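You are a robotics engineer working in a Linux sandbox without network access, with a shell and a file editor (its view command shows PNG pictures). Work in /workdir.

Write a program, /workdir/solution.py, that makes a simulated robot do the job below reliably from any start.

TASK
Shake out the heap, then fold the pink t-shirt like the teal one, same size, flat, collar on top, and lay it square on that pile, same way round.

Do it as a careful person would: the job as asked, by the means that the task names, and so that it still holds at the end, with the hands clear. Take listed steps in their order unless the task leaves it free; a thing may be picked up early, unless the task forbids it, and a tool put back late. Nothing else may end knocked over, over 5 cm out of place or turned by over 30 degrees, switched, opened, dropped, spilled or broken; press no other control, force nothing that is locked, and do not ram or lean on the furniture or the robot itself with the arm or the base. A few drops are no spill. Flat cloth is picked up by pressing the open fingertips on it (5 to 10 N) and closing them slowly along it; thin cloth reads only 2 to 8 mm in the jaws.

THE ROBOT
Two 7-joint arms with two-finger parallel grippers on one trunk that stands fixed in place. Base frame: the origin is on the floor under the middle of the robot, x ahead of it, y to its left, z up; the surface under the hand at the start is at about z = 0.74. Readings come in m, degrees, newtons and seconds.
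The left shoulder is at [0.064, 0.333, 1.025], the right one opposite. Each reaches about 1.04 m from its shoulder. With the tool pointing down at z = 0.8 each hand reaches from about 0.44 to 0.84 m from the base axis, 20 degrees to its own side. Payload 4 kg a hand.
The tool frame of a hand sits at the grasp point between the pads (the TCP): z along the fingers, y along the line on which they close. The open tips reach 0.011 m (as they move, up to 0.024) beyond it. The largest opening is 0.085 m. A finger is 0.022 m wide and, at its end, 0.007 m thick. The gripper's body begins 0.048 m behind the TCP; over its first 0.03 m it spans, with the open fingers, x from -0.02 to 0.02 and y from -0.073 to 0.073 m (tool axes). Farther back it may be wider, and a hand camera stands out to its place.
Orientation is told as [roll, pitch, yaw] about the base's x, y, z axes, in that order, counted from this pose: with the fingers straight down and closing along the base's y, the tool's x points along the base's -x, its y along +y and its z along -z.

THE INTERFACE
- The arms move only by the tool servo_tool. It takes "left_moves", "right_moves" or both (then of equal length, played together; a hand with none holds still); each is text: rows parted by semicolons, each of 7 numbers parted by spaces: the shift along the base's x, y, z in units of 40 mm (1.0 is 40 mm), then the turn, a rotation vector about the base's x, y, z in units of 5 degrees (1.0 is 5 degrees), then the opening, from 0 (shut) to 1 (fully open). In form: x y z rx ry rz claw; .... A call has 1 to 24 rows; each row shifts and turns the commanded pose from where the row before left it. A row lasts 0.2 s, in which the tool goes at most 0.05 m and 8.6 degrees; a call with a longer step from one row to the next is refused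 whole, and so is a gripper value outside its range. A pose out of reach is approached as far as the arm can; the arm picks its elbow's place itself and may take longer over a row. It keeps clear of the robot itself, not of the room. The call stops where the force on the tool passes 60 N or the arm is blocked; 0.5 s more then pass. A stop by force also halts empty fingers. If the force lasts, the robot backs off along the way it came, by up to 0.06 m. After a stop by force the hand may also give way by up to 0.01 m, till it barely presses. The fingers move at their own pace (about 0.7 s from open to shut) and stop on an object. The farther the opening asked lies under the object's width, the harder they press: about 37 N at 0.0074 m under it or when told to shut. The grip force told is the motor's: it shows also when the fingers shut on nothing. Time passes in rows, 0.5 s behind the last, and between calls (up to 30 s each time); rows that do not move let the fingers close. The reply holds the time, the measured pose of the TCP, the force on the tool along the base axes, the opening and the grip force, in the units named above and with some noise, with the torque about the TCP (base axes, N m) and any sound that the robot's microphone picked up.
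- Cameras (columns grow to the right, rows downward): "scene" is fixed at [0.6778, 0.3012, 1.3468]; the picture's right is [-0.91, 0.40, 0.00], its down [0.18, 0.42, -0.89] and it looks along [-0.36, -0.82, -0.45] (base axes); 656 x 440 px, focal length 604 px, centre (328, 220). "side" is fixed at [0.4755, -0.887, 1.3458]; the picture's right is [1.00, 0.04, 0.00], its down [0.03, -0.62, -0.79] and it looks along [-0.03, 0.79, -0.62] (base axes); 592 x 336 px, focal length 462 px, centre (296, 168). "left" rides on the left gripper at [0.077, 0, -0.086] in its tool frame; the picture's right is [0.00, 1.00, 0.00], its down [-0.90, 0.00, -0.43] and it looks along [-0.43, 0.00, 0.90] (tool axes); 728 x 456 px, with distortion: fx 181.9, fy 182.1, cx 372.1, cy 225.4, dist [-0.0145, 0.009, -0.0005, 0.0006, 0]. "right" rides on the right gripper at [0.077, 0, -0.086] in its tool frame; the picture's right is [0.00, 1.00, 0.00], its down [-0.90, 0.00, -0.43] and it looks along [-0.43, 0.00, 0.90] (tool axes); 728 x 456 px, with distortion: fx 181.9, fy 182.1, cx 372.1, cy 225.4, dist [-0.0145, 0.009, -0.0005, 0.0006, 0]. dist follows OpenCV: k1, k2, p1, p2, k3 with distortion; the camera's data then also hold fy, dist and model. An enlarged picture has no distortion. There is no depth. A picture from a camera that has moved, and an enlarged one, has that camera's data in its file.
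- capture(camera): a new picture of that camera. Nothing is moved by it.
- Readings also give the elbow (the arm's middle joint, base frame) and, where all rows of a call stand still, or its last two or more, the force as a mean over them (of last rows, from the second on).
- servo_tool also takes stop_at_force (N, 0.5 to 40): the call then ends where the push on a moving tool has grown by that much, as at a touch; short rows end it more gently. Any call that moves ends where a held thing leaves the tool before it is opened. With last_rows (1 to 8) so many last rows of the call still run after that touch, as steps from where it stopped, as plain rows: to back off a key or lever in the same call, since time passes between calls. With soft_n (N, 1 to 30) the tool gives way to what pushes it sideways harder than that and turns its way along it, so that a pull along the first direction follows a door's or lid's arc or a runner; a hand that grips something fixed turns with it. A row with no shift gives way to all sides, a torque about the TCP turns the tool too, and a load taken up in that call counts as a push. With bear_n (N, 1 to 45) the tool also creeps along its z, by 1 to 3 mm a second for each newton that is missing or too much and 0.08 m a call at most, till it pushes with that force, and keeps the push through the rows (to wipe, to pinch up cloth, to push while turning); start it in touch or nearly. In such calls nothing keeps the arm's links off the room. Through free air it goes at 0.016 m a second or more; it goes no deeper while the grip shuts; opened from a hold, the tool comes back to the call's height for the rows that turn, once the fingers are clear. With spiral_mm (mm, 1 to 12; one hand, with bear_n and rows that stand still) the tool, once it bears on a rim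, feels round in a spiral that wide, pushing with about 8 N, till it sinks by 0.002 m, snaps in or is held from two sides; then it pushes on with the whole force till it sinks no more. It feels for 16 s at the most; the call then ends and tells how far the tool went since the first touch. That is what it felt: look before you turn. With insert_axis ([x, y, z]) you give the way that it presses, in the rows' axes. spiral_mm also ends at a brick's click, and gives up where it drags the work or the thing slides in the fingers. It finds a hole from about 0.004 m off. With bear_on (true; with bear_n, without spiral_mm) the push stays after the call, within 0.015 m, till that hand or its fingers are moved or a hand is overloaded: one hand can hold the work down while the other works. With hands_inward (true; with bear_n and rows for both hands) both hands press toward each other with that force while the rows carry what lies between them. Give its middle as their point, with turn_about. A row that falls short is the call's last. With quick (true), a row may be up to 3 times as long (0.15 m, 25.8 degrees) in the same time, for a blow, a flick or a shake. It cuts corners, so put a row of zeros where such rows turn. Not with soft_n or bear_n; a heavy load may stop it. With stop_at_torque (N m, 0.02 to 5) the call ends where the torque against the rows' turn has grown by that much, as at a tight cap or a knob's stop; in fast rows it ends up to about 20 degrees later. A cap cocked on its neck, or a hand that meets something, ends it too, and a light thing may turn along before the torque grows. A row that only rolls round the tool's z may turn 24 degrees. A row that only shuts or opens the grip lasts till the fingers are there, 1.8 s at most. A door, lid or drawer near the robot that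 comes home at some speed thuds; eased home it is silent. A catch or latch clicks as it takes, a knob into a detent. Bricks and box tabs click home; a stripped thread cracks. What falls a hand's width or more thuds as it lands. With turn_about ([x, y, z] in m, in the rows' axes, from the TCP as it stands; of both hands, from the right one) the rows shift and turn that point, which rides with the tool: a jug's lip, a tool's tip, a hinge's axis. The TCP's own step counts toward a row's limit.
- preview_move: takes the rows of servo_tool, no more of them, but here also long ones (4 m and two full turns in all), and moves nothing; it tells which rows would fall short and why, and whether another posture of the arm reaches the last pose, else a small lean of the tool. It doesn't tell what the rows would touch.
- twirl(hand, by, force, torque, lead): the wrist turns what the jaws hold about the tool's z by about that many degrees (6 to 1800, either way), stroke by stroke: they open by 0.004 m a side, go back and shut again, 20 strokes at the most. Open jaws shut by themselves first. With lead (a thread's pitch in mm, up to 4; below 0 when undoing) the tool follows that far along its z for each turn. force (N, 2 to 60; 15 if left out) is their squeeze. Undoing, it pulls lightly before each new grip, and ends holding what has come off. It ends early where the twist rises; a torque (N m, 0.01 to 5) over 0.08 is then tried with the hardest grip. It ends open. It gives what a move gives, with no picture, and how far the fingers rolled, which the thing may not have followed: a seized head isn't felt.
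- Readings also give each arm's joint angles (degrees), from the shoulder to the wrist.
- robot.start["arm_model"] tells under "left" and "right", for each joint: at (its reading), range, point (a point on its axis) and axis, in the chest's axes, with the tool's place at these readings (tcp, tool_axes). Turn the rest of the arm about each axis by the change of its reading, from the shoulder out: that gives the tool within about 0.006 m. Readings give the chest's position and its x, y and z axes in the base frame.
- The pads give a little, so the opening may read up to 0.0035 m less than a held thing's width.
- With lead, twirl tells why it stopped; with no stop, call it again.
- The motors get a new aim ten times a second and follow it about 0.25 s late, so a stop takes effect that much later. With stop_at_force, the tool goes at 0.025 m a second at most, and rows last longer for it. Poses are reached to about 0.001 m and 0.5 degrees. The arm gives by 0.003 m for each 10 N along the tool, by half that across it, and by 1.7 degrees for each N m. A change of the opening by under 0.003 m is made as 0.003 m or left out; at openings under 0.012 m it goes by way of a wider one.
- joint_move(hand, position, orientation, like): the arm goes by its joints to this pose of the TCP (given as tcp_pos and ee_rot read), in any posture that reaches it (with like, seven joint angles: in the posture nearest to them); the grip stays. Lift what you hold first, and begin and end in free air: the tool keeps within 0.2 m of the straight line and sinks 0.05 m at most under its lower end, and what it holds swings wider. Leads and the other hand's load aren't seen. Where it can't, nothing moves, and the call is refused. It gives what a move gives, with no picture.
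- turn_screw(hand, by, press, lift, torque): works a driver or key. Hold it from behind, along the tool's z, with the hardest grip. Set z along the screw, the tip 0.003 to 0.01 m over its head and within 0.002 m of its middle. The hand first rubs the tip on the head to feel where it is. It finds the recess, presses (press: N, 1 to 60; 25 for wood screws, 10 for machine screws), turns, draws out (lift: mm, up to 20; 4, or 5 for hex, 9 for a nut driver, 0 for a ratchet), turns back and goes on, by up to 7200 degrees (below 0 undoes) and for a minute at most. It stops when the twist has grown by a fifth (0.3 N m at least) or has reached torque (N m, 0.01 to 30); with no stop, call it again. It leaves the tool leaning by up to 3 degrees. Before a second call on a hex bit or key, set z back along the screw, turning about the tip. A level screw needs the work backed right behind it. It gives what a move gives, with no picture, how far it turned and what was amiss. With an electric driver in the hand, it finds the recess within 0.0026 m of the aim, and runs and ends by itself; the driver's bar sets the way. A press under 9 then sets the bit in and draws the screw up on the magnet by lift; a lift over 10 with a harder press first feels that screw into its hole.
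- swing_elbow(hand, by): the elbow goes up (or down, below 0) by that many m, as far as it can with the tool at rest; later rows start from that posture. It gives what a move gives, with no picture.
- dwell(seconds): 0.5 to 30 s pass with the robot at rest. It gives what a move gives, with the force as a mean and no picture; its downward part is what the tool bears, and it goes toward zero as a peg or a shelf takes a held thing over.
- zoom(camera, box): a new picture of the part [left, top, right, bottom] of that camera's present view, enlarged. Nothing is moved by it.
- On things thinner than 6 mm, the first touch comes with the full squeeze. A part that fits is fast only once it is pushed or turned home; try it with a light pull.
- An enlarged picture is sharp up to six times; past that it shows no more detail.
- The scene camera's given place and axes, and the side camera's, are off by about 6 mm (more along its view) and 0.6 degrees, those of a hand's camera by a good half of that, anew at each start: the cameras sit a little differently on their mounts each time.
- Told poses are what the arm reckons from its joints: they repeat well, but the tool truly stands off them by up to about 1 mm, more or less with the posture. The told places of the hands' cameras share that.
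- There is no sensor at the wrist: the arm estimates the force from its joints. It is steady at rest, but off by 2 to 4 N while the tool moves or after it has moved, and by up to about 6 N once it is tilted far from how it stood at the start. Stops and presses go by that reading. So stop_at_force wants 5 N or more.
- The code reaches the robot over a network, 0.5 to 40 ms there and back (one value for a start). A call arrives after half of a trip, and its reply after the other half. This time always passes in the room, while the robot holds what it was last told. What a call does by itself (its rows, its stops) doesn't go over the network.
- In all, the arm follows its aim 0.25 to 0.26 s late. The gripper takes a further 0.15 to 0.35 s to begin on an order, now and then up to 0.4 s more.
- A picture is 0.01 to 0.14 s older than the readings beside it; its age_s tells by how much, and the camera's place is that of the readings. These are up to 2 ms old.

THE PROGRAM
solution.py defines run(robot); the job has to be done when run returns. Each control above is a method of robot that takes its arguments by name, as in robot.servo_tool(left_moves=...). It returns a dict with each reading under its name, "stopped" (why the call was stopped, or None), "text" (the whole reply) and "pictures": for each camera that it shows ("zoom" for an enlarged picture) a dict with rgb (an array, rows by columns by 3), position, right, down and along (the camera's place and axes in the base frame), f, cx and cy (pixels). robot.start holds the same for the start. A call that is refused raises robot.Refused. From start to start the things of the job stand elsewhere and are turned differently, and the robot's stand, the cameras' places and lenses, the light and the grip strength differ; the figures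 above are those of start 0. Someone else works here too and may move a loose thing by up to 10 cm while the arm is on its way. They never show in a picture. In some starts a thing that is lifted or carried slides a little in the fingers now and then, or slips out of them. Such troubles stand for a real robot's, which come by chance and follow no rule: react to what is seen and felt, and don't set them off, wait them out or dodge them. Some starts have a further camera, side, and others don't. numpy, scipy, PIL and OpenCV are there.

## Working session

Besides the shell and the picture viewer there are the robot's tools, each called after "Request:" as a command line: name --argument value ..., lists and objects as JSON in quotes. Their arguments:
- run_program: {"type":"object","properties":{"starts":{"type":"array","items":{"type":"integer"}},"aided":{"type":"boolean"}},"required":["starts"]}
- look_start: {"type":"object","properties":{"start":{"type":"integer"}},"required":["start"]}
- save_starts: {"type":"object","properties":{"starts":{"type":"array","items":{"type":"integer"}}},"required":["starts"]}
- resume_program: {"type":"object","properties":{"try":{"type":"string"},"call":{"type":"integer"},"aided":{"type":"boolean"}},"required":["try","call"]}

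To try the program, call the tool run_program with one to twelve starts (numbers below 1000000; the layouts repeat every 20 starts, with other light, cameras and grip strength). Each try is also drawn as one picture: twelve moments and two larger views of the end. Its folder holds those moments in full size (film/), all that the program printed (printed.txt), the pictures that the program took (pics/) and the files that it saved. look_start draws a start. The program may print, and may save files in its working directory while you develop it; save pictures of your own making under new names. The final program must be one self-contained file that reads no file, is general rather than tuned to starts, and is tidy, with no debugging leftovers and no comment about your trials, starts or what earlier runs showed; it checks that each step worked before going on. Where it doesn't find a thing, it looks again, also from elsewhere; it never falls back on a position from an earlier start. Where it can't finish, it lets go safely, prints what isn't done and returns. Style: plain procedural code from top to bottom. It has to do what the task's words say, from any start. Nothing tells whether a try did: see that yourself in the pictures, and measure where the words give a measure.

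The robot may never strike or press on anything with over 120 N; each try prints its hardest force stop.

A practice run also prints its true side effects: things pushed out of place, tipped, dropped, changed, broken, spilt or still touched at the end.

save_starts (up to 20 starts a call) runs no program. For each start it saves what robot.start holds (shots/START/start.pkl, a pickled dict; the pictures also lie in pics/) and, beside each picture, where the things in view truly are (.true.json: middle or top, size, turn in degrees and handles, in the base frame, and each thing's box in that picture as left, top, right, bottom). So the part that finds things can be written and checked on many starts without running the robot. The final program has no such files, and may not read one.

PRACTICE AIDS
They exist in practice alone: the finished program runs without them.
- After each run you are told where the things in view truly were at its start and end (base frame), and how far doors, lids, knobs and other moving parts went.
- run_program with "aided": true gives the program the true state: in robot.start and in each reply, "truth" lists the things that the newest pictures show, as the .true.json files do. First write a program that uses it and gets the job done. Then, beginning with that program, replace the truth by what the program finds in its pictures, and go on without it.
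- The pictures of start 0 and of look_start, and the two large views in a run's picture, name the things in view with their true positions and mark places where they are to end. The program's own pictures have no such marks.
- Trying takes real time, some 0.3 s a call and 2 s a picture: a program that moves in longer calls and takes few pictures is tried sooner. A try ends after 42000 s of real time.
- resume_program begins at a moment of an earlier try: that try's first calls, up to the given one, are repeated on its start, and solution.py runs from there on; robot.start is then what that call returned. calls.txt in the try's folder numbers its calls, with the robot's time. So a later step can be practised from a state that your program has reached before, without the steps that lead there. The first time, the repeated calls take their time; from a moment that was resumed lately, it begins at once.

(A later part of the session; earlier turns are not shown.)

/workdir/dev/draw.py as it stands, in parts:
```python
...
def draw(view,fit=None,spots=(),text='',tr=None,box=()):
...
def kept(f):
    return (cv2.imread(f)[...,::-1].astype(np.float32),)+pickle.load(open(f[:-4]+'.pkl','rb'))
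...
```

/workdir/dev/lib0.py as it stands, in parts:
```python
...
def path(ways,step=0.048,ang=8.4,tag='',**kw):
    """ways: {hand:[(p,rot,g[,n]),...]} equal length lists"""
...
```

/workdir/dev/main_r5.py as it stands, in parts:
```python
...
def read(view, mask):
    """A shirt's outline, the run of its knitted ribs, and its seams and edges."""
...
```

View /workdir/view/a.png

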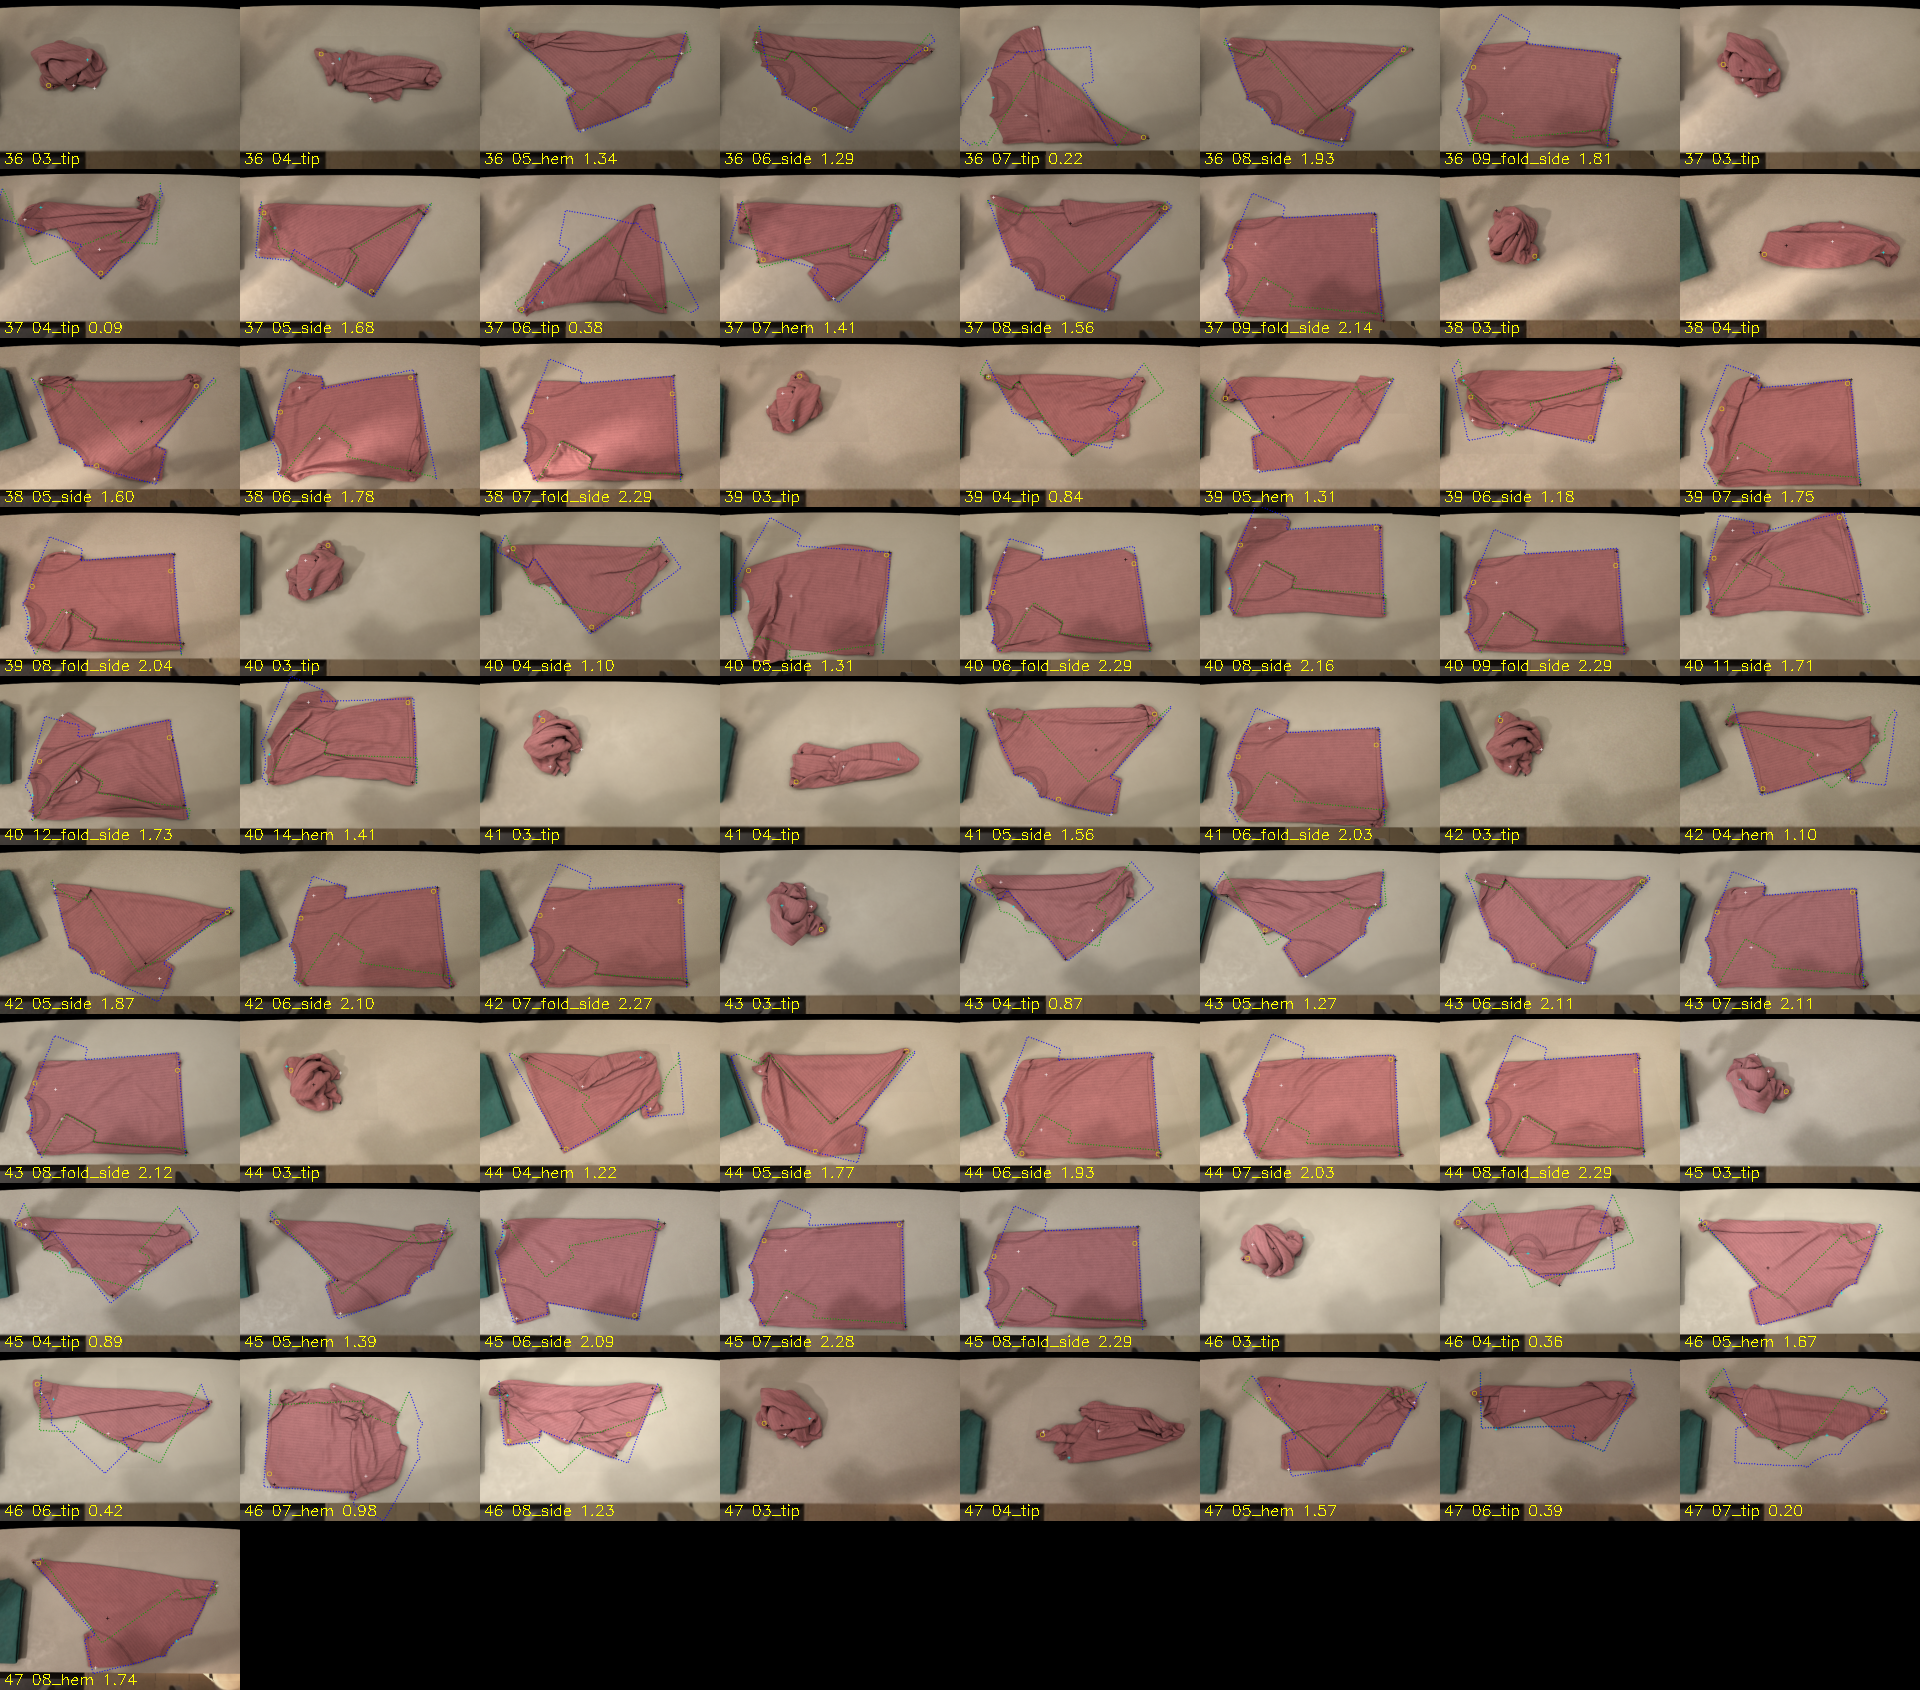

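```bash
cd /workdir; cat > dev/true.py <<'E'
import sys,glob,re; sys.path.insert(0,'/workdir/dev')
import draw,numpy as np
for r in sys.argv[1:]:
    log=open(r+'/log.txt').read()
    t=re.findall(r"teal t-shirt', 'centre': \[(\S+), (\S+), .*?'yaw': (\S+),",log)
    if not t: continue
    for f in sorted(glob.glob(r+'/v*result.png')):
        v,fit,spots,tr,cr=draw.kept(f)
        mid=complex(float(t[-1][0]),float(t[-1][1])); ax=np.exp(1j*np.radians(float(t[-1][2])+90))
        L=lambda p:(lambda z:f"({z.real:+.3f} {z.imag:+.3f} {p[2]-.779:.3f})")((complex(*p[:2])-mid)/ax)
        if tr: print(f[5:-11],'h %.3f'%(tr['top_z']-.779),'mean %.3f'%(tr['centre'][2]-.779),'neck',L(tr['neck']),'corners',*map(L,tr['corners']),'hem',*map(L,tr['own_corners'][:2]))
E
python3 dev/true.py runs/019_start* runs/022_start*
```

```text
019_start24/v13 h 0.045 mean 0.017 neck (+0.163 +0.027 0.002) corners (-0.179 +0.072 0.005) (-0.158 -0.159 0.017) (+0.141 -0.131 0.022) (+0.170 +0.103 0.015) hem (+0.109 +0.026 0.005) (+0.112 -0.031 0.009)
019_start25/v15 h 0.039 mean 0.013 neck (+0.162 +0.030 0.002) corners (-0.186 +0.095 0.002) (-0.159 -0.144 0.018) (+0.148 -0.135 0.022) (+0.154 +0.140 0.002) hem (+0.117 +0.015 0.002) (+0.131 -0.081 0.003)
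019_start27/v16 h 0.058 mean 0.018 neck (+0.167 +0.073 0.013) corners (-0.205 +0.076 0.008) (-0.157 -0.162 0.015) (+0.111 -0.125 0.015) (+0.165 +0.108 0.009) hem (+0.063 -0.027 0.013) (+0.075 -0.016 0.016)
019_start28/v14 h 0.045 mean 0.012 neck (+0.165 +0.027 0.002) corners (-0.194 +0.092 0.022) (-0.162 -0.166 0.039) (+0.156 -0.153 0.001) (+0.143 +0.130 0.020) hem (+0.098 -0.001 0.002) (+0.125 -0.105 0.002)
022_start36/v15 h 0.048 mean 0.013 neck (+0.153 +0.007 0.002) corners (-0.217 +0.117 0.003) (-0.174 -0.128 0.027) (+0.138 -0.127 0.017) (+0.112 +0.155 0.003) hem (-0.040 +0.002 0.008) (+0.103 -0.131 0.004)
022_start37/v15 h 0.061 mean 0.013 neck (+0.146 +0.008 0.002) corners (-0.208 +0.134 0.005) (-0.180 -0.120 0.044) (+0.139 -0.123 0.023) (+0.130 +0.154 0.002) hem (+0.030 +0.004 0.006) (+0.120 -0.125 0.002)
022_start38/v13 h 0.042 mean 0.010 neck (+0.149 +0.014 0.002) corners (-0.206 +0.131 0.000) (-0.164 -0.154 0.021) (+0.123 -0.173 -0.020) (+0.125 +0.151 0.010) hem (+0.083 +0.065 0.006) (+0.119 -0.159 0.006)
022_start38/v14 h 0.051 mean 0.013 neck (+0.149 +0.007 0.002) corners (-0.223 +0.138 0.006) (-0.156 -0.124 0.011) (+0.144 -0.124 0.018) (+0.125 +0.131 0.017) hem (-0.081 -0.058 0.002) (+0.114 -0.100 0.002)
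022_start39/v14 h 0.047 mean 0.008 neck (+0.144 +0.009 0.003) corners (-0.168 -0.168 0.037) (+0.149 -0.125 0.015) (+0.115 +0.143 0.003) (-0.227 +0.146 -0.023) hem (+0.023 +0.048 0.003) (+0.113 -0.114 0.002)
022_start41/v12 h 0.068 mean 0.010 neck (+0.130 +0.045 0.002) corners (-0.182 -0.151 0.019) (+0.139 -0.120 0.014) (+0.098 +0.155 0.010) (-0.242 +0.113 -0.018) hem (-0.000 +0.024 0.001) (+0.112 -0.126 0.001)
022_start41/v13 h 0.048 mean 0.012 neck (+0.136 +0.022 0.002) corners (-0.161 -0.162 0.007) (+0.144 -0.140 0.009) (+0.096 +0.139 0.015) (-0.250 +0.157 -0.028) hem (-0.108 -0.025 0.005) (+0.116 -0.098 0.003)
022_start42/v13 h 0.040 mean 0.011 neck (+0.173 -0.004 0.002) corners (-0.195 +0.142 0.020) (-0.167 -0.146 0.036) (+0.158 -0.141 0.012) (+0.148 +0.129 0.028) hem (+0.081 +0.051 0.015) (+0.126 -0.114 0.002)
022_start42/v14 h 0.042 mean 0.011 neck (+0.162 -0.011 0.002) corners (-0.235 +0.158 -0.021) (-0.186 -0.110 0.018) (+0.147 -0.136 0.018) (+0.128 +0.126 0.017) hem (-0.128 -0.012 0.005) (+0.108 -0.087 0.004)
022_start43/v14 h 0.050 mean 0.011 neck (+0.165 +0.002 0.002) corners (-0.155 -0.142 0.033) (+0.152 -0.136 0.011) (+0.145 +0.137 0.010) (-0.196 +0.125 0.015) hem (+0.094 +0.050 0.005) (+0.122 -0.102 0.002)
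022_start43/v15 h 0.053 mean 0.012 neck (+0.160 -0.017 0.002) corners (-0.181 -0.115 0.012) (+0.152 -0.149 0.014) (+0.121 +0.140 0.010) (-0.173 +0.186 -0.014) hem (-0.036 -0.002 0.008) (+0.109 -0.091 0.002)
022_start44/v14 h 0.046 mean 0.012 neck (+0.165 +0.003 0.002) corners (-0.200 +0.126 0.003) (-0.178 -0.133 0.032) (+0.134 -0.141 0.015) (+0.145 +0.143 0.023) hem (+0.070 +0.019 0.005) (+0.108 -0.129 0.002)
022_start44/v15 h 0.040 mean 0.011 neck (+0.169 -0.013 0.002) corners (-0.215 +0.157 0.000) (-0.176 -0.142 0.013) (+0.149 -0.141 0.018) (+0.135 +0.120 0.023) hem (-0.066 -0.025 0.005) (+0.110 -0.093 0.004)
022_start45/v14 h 0.043 mean 0.010 neck (+0.160 +0.018 0.002) corners (-0.199 +0.143 0.010) (-0.174 -0.136 0.022) (+0.144 -0.126 0.007) (+0.142 +0.164 0.007) hem (+0.090 +0.059 0.003) (+0.123 -0.073 0.009)
022_start45/v15 h 0.047 mean 0.012 neck (+0.162 -0.007 0.002) corners (-0.197 +0.169 -0.011) (-0.180 -0.122 0.023) (+0.159 -0.137 0.018) (+0.135 +0.150 -0.006) hem (+0.037 +0.016 0.002) (+0.122 -0.097 0.002)
```

```bash
cd /workdir; ls; wc -l dev/main.py; sed -n 1,420p dev/main.py
```

```text
dev
pics
runs
shots
solution.py
start0
view
1286 dev/main.py
"""Shake out the pink t-shirt, fold it like the teal one and lay it on that pile.

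Places on the table are complex numbers, x + iy in the base frame. Places on the shirt are
complex too: the way up from the hem + i times the way out from the middle.
"""
import time

import cv2
import numpy as np
from scipy.spatial.transform import Rotation
import os, traceback, pickle  #D
cv2.setNumThreads(1)
np.set_printoptions(precision=3, suppress=True, linewidth=200)  #D

HANDS = ("left", "right")
LOOK = {"left": ([0.44, 0.0, 1.17], [26, 25, -38, 56, 20, 102, -57]),
        "right": ([0.42, -0.62, 1.22], [-47, 24, -20, 42, 9, 112, 32])}
TIP = 0.02            # cloth is held this far beyond the TCP
WRIST = 0.33          # from there back to the wrist
REACH = 0.955         # from the shoulder to a place on the table
INSET = 0.018         # from a folded edge to where its ends are measured
BEND = 0.058          # cloth that is taken up by a fold and by the fingers
LAST_START, LAST_STEP = 28000, 38000   # seconds after which no new fold, and no new step, is begun

RES, X0, Y0, NX, NY = 0.002, 0.10, -1.36, 450, 830
GX, GY = np.meshgrid(X0 + RES * np.arange(NX), Y0 + RES * np.arange(NY), indexing="ij")
GRID = GX + 1j * GY

HEM, ARMPIT, CUFF, SLEEVE = 0.247j, 0.409 + 0.247j, 0.395 + 0.297j, 0.534 + 0.362j
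SHOULDER, NECK, COLLAR, NAPE = 0.621 + 0.183j, 0.660 + 0.091j, 0.676 + 0.077j, 0.657 + 0j
OUTLINE = [0j, HEM, ARMPIT, CUFF, SLEEVE, SHOULDER, NECK, COLLAR, 0.66 + 0.04j, NAPE]
SHEET = 0.2 - 0.55j   # where a drawing of the shirt lies in the grid
ASKEW, WIDTH = "it is not square on the pile", "it is too wide or narrow"

now = {}


class Trouble(Exception):
    """A step did not go as planned."""


def log(*a):  #D
    print(*[np.round(v, 3) if isinstance(v, (float, complex)) else v for v in a], file=open("log.txt", "a"))  #D
def told(tag, hands):  #D
    t = time.time(); r = now  #D
    log(f"[{tag}] real {t - now['last']:.0f} sim {r['time']:.1f} (+{r['time'] - now['sim']:.1f})", r.get("stopped") or "", *[f"\n     {h[0]}:{r[h + '_tcp_pos']} F{r[h + '_ft_force']} w{r[h + '_grip_width']} g{r[h + '_gripper_force']} q{np.round(r[h + '_joint angles']).astype(int).tolist()} {np.round(now['aim'][h][3:6])}" for h in hands])  #D
    now["last"], now["sim"] = t, r["time"]  #D
def truth(name="pink"):  #D
    t = now.get("truth") or []  #D
    return next((x for x in (t["things"] if isinstance(t, dict) else t) if name in x["name"]), {})  #D
def late(limit):  #D
    if time.time() - now["t0"] > limit: raise TimeoutError("late")  #D
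def variant(*options, by=1):  #D
    return options[now["id"] // by % len(options)]  #D
def keep(tag, seen, fit=None, spots=()):  #D
    now["kept"] += 1; name = f"{now['kept']:02d}_{tag}"  #D
    im = np.clip(seen["view"], 0, 255).astype(np.uint8)  #D
    cv2.imwrite(f"v{name}.png", im[..., ::-1]); pickle.dump((fit, spots, truth(), now.get("crease")), open(f"v{name}.pkl", "wb"))  #D
    log("  kept", name, "area", seen["mask"].sum() * RES ** 2, {k: v for k, v in truth().items() if k != "box"})  #D


# ---------------------------------------------------------------- moving the hands

def turned(state):
    """Orientation of a hand state: x, y, z of the grip, heading, tilt, lean, opening."""
    return Rotation.from_euler("ZXY", [state[3], state[5], -state[4]], degrees=True) * Rotation.from_euler("z", 180, degrees=True)


def pointing(state):
    heading, tilt, lean = np.radians(state[3:6])
    flat = (np.sin(tilt) + 1j * np.cos(tilt) * np.sin(lean)) * np.exp(1j * heading)
    return np.array([flat.real, flat.imag, -np.cos(tilt) * np.cos(lean)])


def tcp(state):
    return state[:3] - TIP * pointing(state)


def xyz(spot, height):
    return np.array([spot.real, spot.imag, height])


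def unit(z):
    return z / (np.abs(z) + 1e-12)


def degrees(z):
    return float(np.degrees(np.angle(z)))


def outward(hand, spot):
    """From the shoulder to a place on the table."""
    return spot - complex(*now["shoulder"][hand][:2])


def farthest_x(hand, y, height, reach):
    """How far ahead a hand gets at this y and this height over the table."""
    _, aside, up = [0, y, now["table"] + height] - now["shoulder"][hand]
    return now["shoulder"][hand][0] + np.sqrt(max(reach ** 2 - aside ** 2 - up ** 2, 0))


def on_pile(spots):
    """How far places lie inside the pile's rectangle; below zero outside it."""
    pile = now["pile"]
    local = (spots - pile["middle"]) / pile["axis"]
    return np.minimum(pile["length"] / 2 - abs(local.real), pile["width"] / 2 - abs(local.imag))


def reaches(hand, spot):
    """Whether the hand can pinch cloth at this place of the table."""
    return 0.215 < spot.real < farthest_x(hand, spot.imag, 0.01, REACH) and on_pile(spot) < -0.023


def strain(hand, states):
    """How far the wrist is outside its easy reach, or too near the other shoulder."""
    wrists = states[:3].T - WRIST * pointing(states).T
    span = {h: np.linalg.norm(wrists - now["shoulder"][h], axis=-1) for h in HANDS}
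    other = span[HANDS[hand == "left"]]
    return abs(span[hand] - np.clip(span[hand], 0.28, 0.70)) + np.maximum(0.23 - other, 0)


def within_reach(hand, state):
    """Keep clear of the wall shelf, and swing the hand till its wrist is in easy reach."""
    state = state.copy()
    state[0] = min(state[0], np.interp(state[2] - now["table"], [0.50, 0.54, 0.60, 0.63], [0.82, 0.73, 0.70, 0.60]))
    free = np.array([1.0, 1.0, np.clip((state[2] - now["table"] - 0.03) / 0.1, 0, 1)])
    for _ in range(60):
        excess, *swung = strain(hand, state[:, None] + 0.1 * np.eye(7, 4, -2) * [0, 1, 1, 1])
        gain = free * (np.array(swung) - excess) / 0.1
        if excess < 0.001 or np.linalg.norm(gain) < 4e-4:
            break
        state[3:6] -= min(excess / np.linalg.norm(gain), 2) * gain / np.linalg.norm(gain)
    return state


def way(place=None, heading=None, tilt=None, lean=None, grip=None, rows=1):
    """A waypoint; what is left out stays as it is."""
    return np.array([*([np.nan] * 3 if place is None else place), heading, tilt, lean, grip, rows], float)


def steps_of(states):
    turns = [turned(s) for s in states]
    return [(tcp(b) - tcp(a), (rb * ra.inv()).as_rotvec(degrees=True))
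            for a, b, ra, rb in zip(states, states[1:], turns, turns[1:])]


def resume(hand):
    """Carry on from where the hand truly is."""
    pose = Rotation.from_euler("xyz", now[hand + "_ee_rot"], degrees=True)
    heading, lean, tilt = (pose * Rotation.from_euler("z", 180, degrees=True)).as_euler("ZXY", degrees=True)
    state = now["aim"][hand]
    state[3:6] = state[3] + (heading - state[3] + 180) % 360 - 180, -tilt, lean
    state[:3] = np.array(now[hand + "_tcp_pos"]) + TIP * pointing(state)


def control(name, **arguments):
    """Use one of the robot's controls and note its readings."""
    robot = now["robot"]
    try:
        now.update(getattr(robot, name)(**arguments))
    except robot.Refused as refusal:
        log("REFUSED", name, refusal)  #D
        now.update(robot.dwell(seconds=0.5))
        for hand in HANDS:
            resume(hand)
        raise Trouble(str(refusal))


def strides(path, step):
    """How many times too long each step of the hands is."""
    return np.max([[max(np.linalg.norm(shift) / step, np.linalg.norm(turn) / min(25, 170 * step))
                    for shift, turn in steps_of(states)] for states in path.values()], axis=0)


def plan(ways, step):
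    """The states that the hands pass together, by at most step from one to the next."""
    path = {h: [now["aim"][h]] for h in ways}
    for leg in zip(*ways.values()):
        ends = {h: within_reach(h, np.where(np.isnan(w[:7]), path[h][-1], w[:7])) for h, w in zip(ways, leg)}
        rows = int(max(w[7] for w in leg))
        for _ in range(3):
            part = {h: path[h][-1:] + [within_reach(h, s) for s in np.linspace(path[h][-1], ends[h], rows + 1)[1:]] for h in ways}
            if strides(part, step).max() <= 1:
                break
            rows = int(np.ceil(rows * strides(part, step).max()))
        for h in ways:
            path[h] += part[h][1:]
    while strides(path, step).max() > 1:
        k = strides(path, step).argmax()
        for states in path.values():
            states.insert(k + 1, (states[k] + states[k + 1]) / 2)
    return path


def off_aim(hands):
    return max(np.linalg.norm(tcp(now["aim"][h]) - now[h + "_tcp_pos"]) for h in hands)


def move(ways, step=0.048, tag="", **options):
    """Lead the hands through their waypoints, in calls that are kept short."""
    path = plan(ways, step)
    count = len(next(iter(path.values()))) - 1
    for rows in np.array_split(np.arange(count), np.ceil(count / 13)):
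        moves = {}
        for h in ways:
            part = path[h][rows[0]:rows[-1] + 2]
            moves[h + "_moves"] = ";".join(" ".join(f"{v:.4f}" for v in [*shift / 0.04, *turn / 5, s[6]])
                                           for (shift, turn), s in zip(steps_of(part), part[1:]))
            now["aim"][h] = part[-1].copy()
        control("servo_tool", **moves, **options, **({"quick": True} if step > 0.05 else {}))
        told(f"{tag} {len(part) - 1}r", ways)  #D
        stopped = now["stopped"]
        if not stopped and off_aim(ways) > 0.012:
            log("     LAG", off_aim(ways))  #D
            control("dwell", seconds=0.5)
        miss = off_aim(ways)
        if miss > 0.012: log("     SHORT", miss, [l for l in now["text"].split("\n") if not l.startswith(("left_", "right_", "chest", "time", "left joint", "right joint", "truth"))][:4])  #D
        if stopped or miss > 0.012:
            for h in ways:
                resume(h)
        if stopped and "stop_at_force" in options:
            return
        if stopped or miss > 0.04:
            raise Trouble(stopped or "a hand fell short")


def here(hand):
    return now["aim"][hand][:3].copy()


def to_lookout(hand):
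    """Open the hand and hold it over the table, if possible with the elbow out to its own side."""
    place, posture = LOOK[hand]
    state = np.array([*place, 0, 5, 0, now["aim"][hand][6]], float)
    state[2] += now["table"] - 0.74
    for _ in range(0 if np.allclose(state, now["aim"][hand]) else 2):
        try:
            control("joint_move", hand=hand, position=tcp(state).tolist(), like=posture,
                    orientation=turned(state).as_euler("xyz", degrees=True).tolist())
        except Trouble:
            move({hand: [way(state[:3], *state[3:6])]}, 0.1, tag="home")
            continue
        now["aim"][hand] = state
        told("lookout", [hand])  #D
        if now["stopped"]:
            resume(hand)
            raise Trouble(now["stopped"])
        break
    if state[6] < 1:
        move({hand: [way(grip=1)]})


def to_lookouts():
    """Both hands; first the one that is farther from its own side."""
    for hand in HANDS[::-1] if here("right")[1] > -0.3 else HANDS:
        to_lookout(hand)


def feel_height(hand, spot, about):
    """Height of a surface, by touching it with the shut fingers."""
    move({hand: [way(xyz(spot, about + 0.06), degrees(outward(hand, spot)), 0, 0, 0)]}, 0.1, tag="feel")
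    move({hand: [way(xyz(spot, about + 0.025))]}, stop_at_force=6, tag="feel")
    if not now["stopped"]:
        move({hand: [way(xyz(spot, about - 0.02), rows=24)]}, stop_at_force=5, tag="feel")
    height, touched = now[hand + "_tcp_pos"][2] - 0.024, now["stopped"]
    log("  felt", height)  #D
    move({hand: [way(xyz(spot, about + 0.2))]}, 0.1, tag="feel")
    if not touched:
        raise Trouble("no surface where one was expected")
    return height


def holds(hand):
    return now[hand + "_grip_width"] > 0.0006


def check_hold(hands):
    if not all(holds(h) for h in hands):
        raise Trouble("the cloth is not in the fingers")


def pressing(hand, spot, heading, opening, surface):
    """The state in which the open fingertips press lightly on a surface."""
    length = np.interp(opening, [0, 0.25, 0.5, 0.75, 1], [0.024, 0.0239, 0.0222, 0.0179, 0.0107]) - TIP
    for turn in (0, -20, 20, -40, 40, -60, 60, 0):
        state = within_reach(hand, np.array([*xyz(spot, surface + 0.01), heading + turn, 0, 0, opening]))
        if strain(hand, state) < 0.003:
            break
    tilt = np.radians(state[4])
    ahead = 0.011 * np.cos(tilt) * np.clip(state[4] / 20, -1, 1) - length * np.sin(tilt)
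    state[:3] = xyz(spot + ahead * np.exp(1j * np.radians(state[3])),
                    surface + length * np.cos(tilt) + 0.009 * abs(np.sin(tilt)) - 0.002)
    return state


def pinch(targets, opening=0.55, surface=None, over=0.05):
    """Pinch the cloth, and again farther in where the fingers stay empty or jam on a thick edge.

    A target is a place, a heading and the way inward. Returns the places that are held.
    """
    surface = now["table"] if surface is None else surface
    spots, empty = {}, list(targets)
    for deeper in (0, 0.008, 0.018):
        spots.update({h: targets[h][0] + deeper * targets[h][2] for h in empty})
        down = {h: pressing(h, spots[h], targets[h][1], opening, surface) for h in empty}
        above = {h: way(s[:3] + [0, 0, 0.028], *s[3:]) for h, s in down.items()}
        if deeper:
            log("  again", empty)  #D
            move({h: [way(here(h) + [0, 0, 0.005]), way(grip=opening), way(here(h) + [0, 0, 0.028]), above[h]] for h in empty}, tag="over")
        else:
            move({h: [way(s[:3] + [0, 0, over + 0.05], *s[3:]), above[h]] for h, s in down.items()}, 0.12, tag="over")
        move({h: [way(s[:3], *s[3:], rows=2)] for h, s in down.items()}, stop_at_force=25, tag="down")
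        for _ in range(3):
            move({h: [way(here(h) + [0, 0, 0.001], grip=0)] for h in empty}, tag="shut")
            if all(now[h + "_grip_width"] < 0.016 for h in empty):
                break
        empty = [h for h in targets if not holds(h) or now[h + "_grip_width"] > 0.018]
        if not empty:
            now.update(crease=None, laid=None, avoid=[])
            return spots
    let_go({h: 0 for h in targets}, opening)
    raise Trouble("the fingers got no cloth")


def let_go(away, opening=0.5):
    """Open the fingers, then draw each hand off the way that away gives for it."""
    move({h: [way(grip=opening), way(here(h) + xyz(0.004 * d, 0.003)), way(here(h) + xyz(0.02 * d, 0.03), rows=2),
              way(here(h) + xyz(0.03 * d, 0.17))] for h, d in away.items()}, 0.08, tag="let go")


# ---------------------------------------------------------------- seeing

def project(camera, points):
    offset = np.asarray(points, float) - camera["position"]
    depth = offset @ camera["along"]
    depth = np.where(depth > 1e-3, depth, np.nan)
    x, y = offset @ camera["right"] / depth, offset @ camera["down"] / depth
    if camera.get("dist") is not None:
        k1, k2, p1, p2, k3 = camera["dist"]
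        r2 = np.where(x * x + y * y > 7, np.nan, x * x + y * y)
        scale = 1 + k1 * r2 + k2 * r2 ** 2 + k3 * r2 ** 3
        x, y = (x * scale + 2 * p1 * x * y + p2 * (r2 + 2 * x * x),
                y * scale + p1 * (r2 + 2 * y * y) + 2 * p2 * x * y)
    pixels = np.stack([camera["f"] * x + camera["cx"], camera.get("fy", camera["f"]) * y + camera["cy"]], -1)
    return np.nan_to_num(pixels, nan=-9).astype(np.float32)


def blur(a, sigma):
    if np.iscomplexobj(a):
        return blur(a.real, sigma) + 1j * blur(a.imag, sigma)
    return cv2.GaussianBlur(a.astype(np.float32), (0, 0), sigma)


def colours(camera, points):
    pixels = project(camera, points)
    return cv2.remap(blur(camera["rgb"], 0.3 + camera["f"] / 1500), pixels[..., 0], pixels[..., 1], cv2.INTER_LINEAR)


def picture(hand, box=None):
    if box is None:
        reply = now["robot"].capture(camera=hand)
    else:
        reply = now["robot"].zoom(camera=hand, box=[int(v) for v in box])
    now["truth"] = reply.get("truth")  #D
    return reply["pictures"][hand if box is None else "zoom"]


def snap(hand, tag):  #D
    picture(hand); log("   pic", sorted(os.listdir("pics"))[-1], tag, {k: v for k, v in truth().items() if k in ("own_corners", "neck", "lies_open")})  #D


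def snaps(tag):  #D
    for c in ("scene", "right", "left"): snap(c, tag)  #D


def is_pink(rgb):
    rgb = blur(rgb, 0.6) + 4
    red, yellow = np.log(rgb[..., 0] / rgb[..., 1]), np.log(rgb[..., 1] / rgb[..., 2])
    return (red - yellow > 0.2) & (red > 0.25) & (red < 1.0) & (yellow < 0.3) & (rgb[..., 0] > 35)


def is_teal(rgb):
    rgb = blur(rgb, 0.6) + 4
    return (np.log(rgb[..., 1] / rgb[..., 0]) > 0.2) & (rgb[..., 1] > 25)


def solid(mask):
    """The largest patch of a mask, with its holes filled."""
    mask = cv2.morphologyEx(mask.astype(np.uint8), cv2.MORPH_CLOSE, np.ones((3, 3), np.uint8))
    rims = cv2.findContours(mask, cv2.RETR_EXTERNAL, cv2.CHAIN_APPROX_SIMPLE)[0]
    patch = np.zeros(mask.shape, np.uint8)
    if rims:
        cv2.drawContours(patch, [max(rims, key=cv2.contourArea)], -1, 1, -1)
    return patch > 0


def depth_in(mask):
    """How far each cell lies inside the mask; below zero outside it."""
    mask = mask.astype(np.uint8)
    inside, outside = (np.minimum(cv2.distanceTransform(m, cv2.DIST_L2, 5), 999) for m in (mask, 1 - mask))
    return RES * (inside - outside + 0.5 - mask)


def at(chart, spots, *more):
    spots = np.asarray(spots)
    rows = np.clip(((spots.real - X0) / RES + 0.5).astype(int), 0, NX - 1)
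    columns = np.clip(((spots.imag - Y0) / RES + 0.5).astype(int), 0, NY - 1)
    return chart[(rows, columns, *more)]


def slope(chart):
    along_x, along_y = np.gradient(chart)
    return along_x + 1j * along_y


def plane(height):
    return np.dstack([GX, GY, np.full_like(GX, height)])


def patch(view, colour):
```

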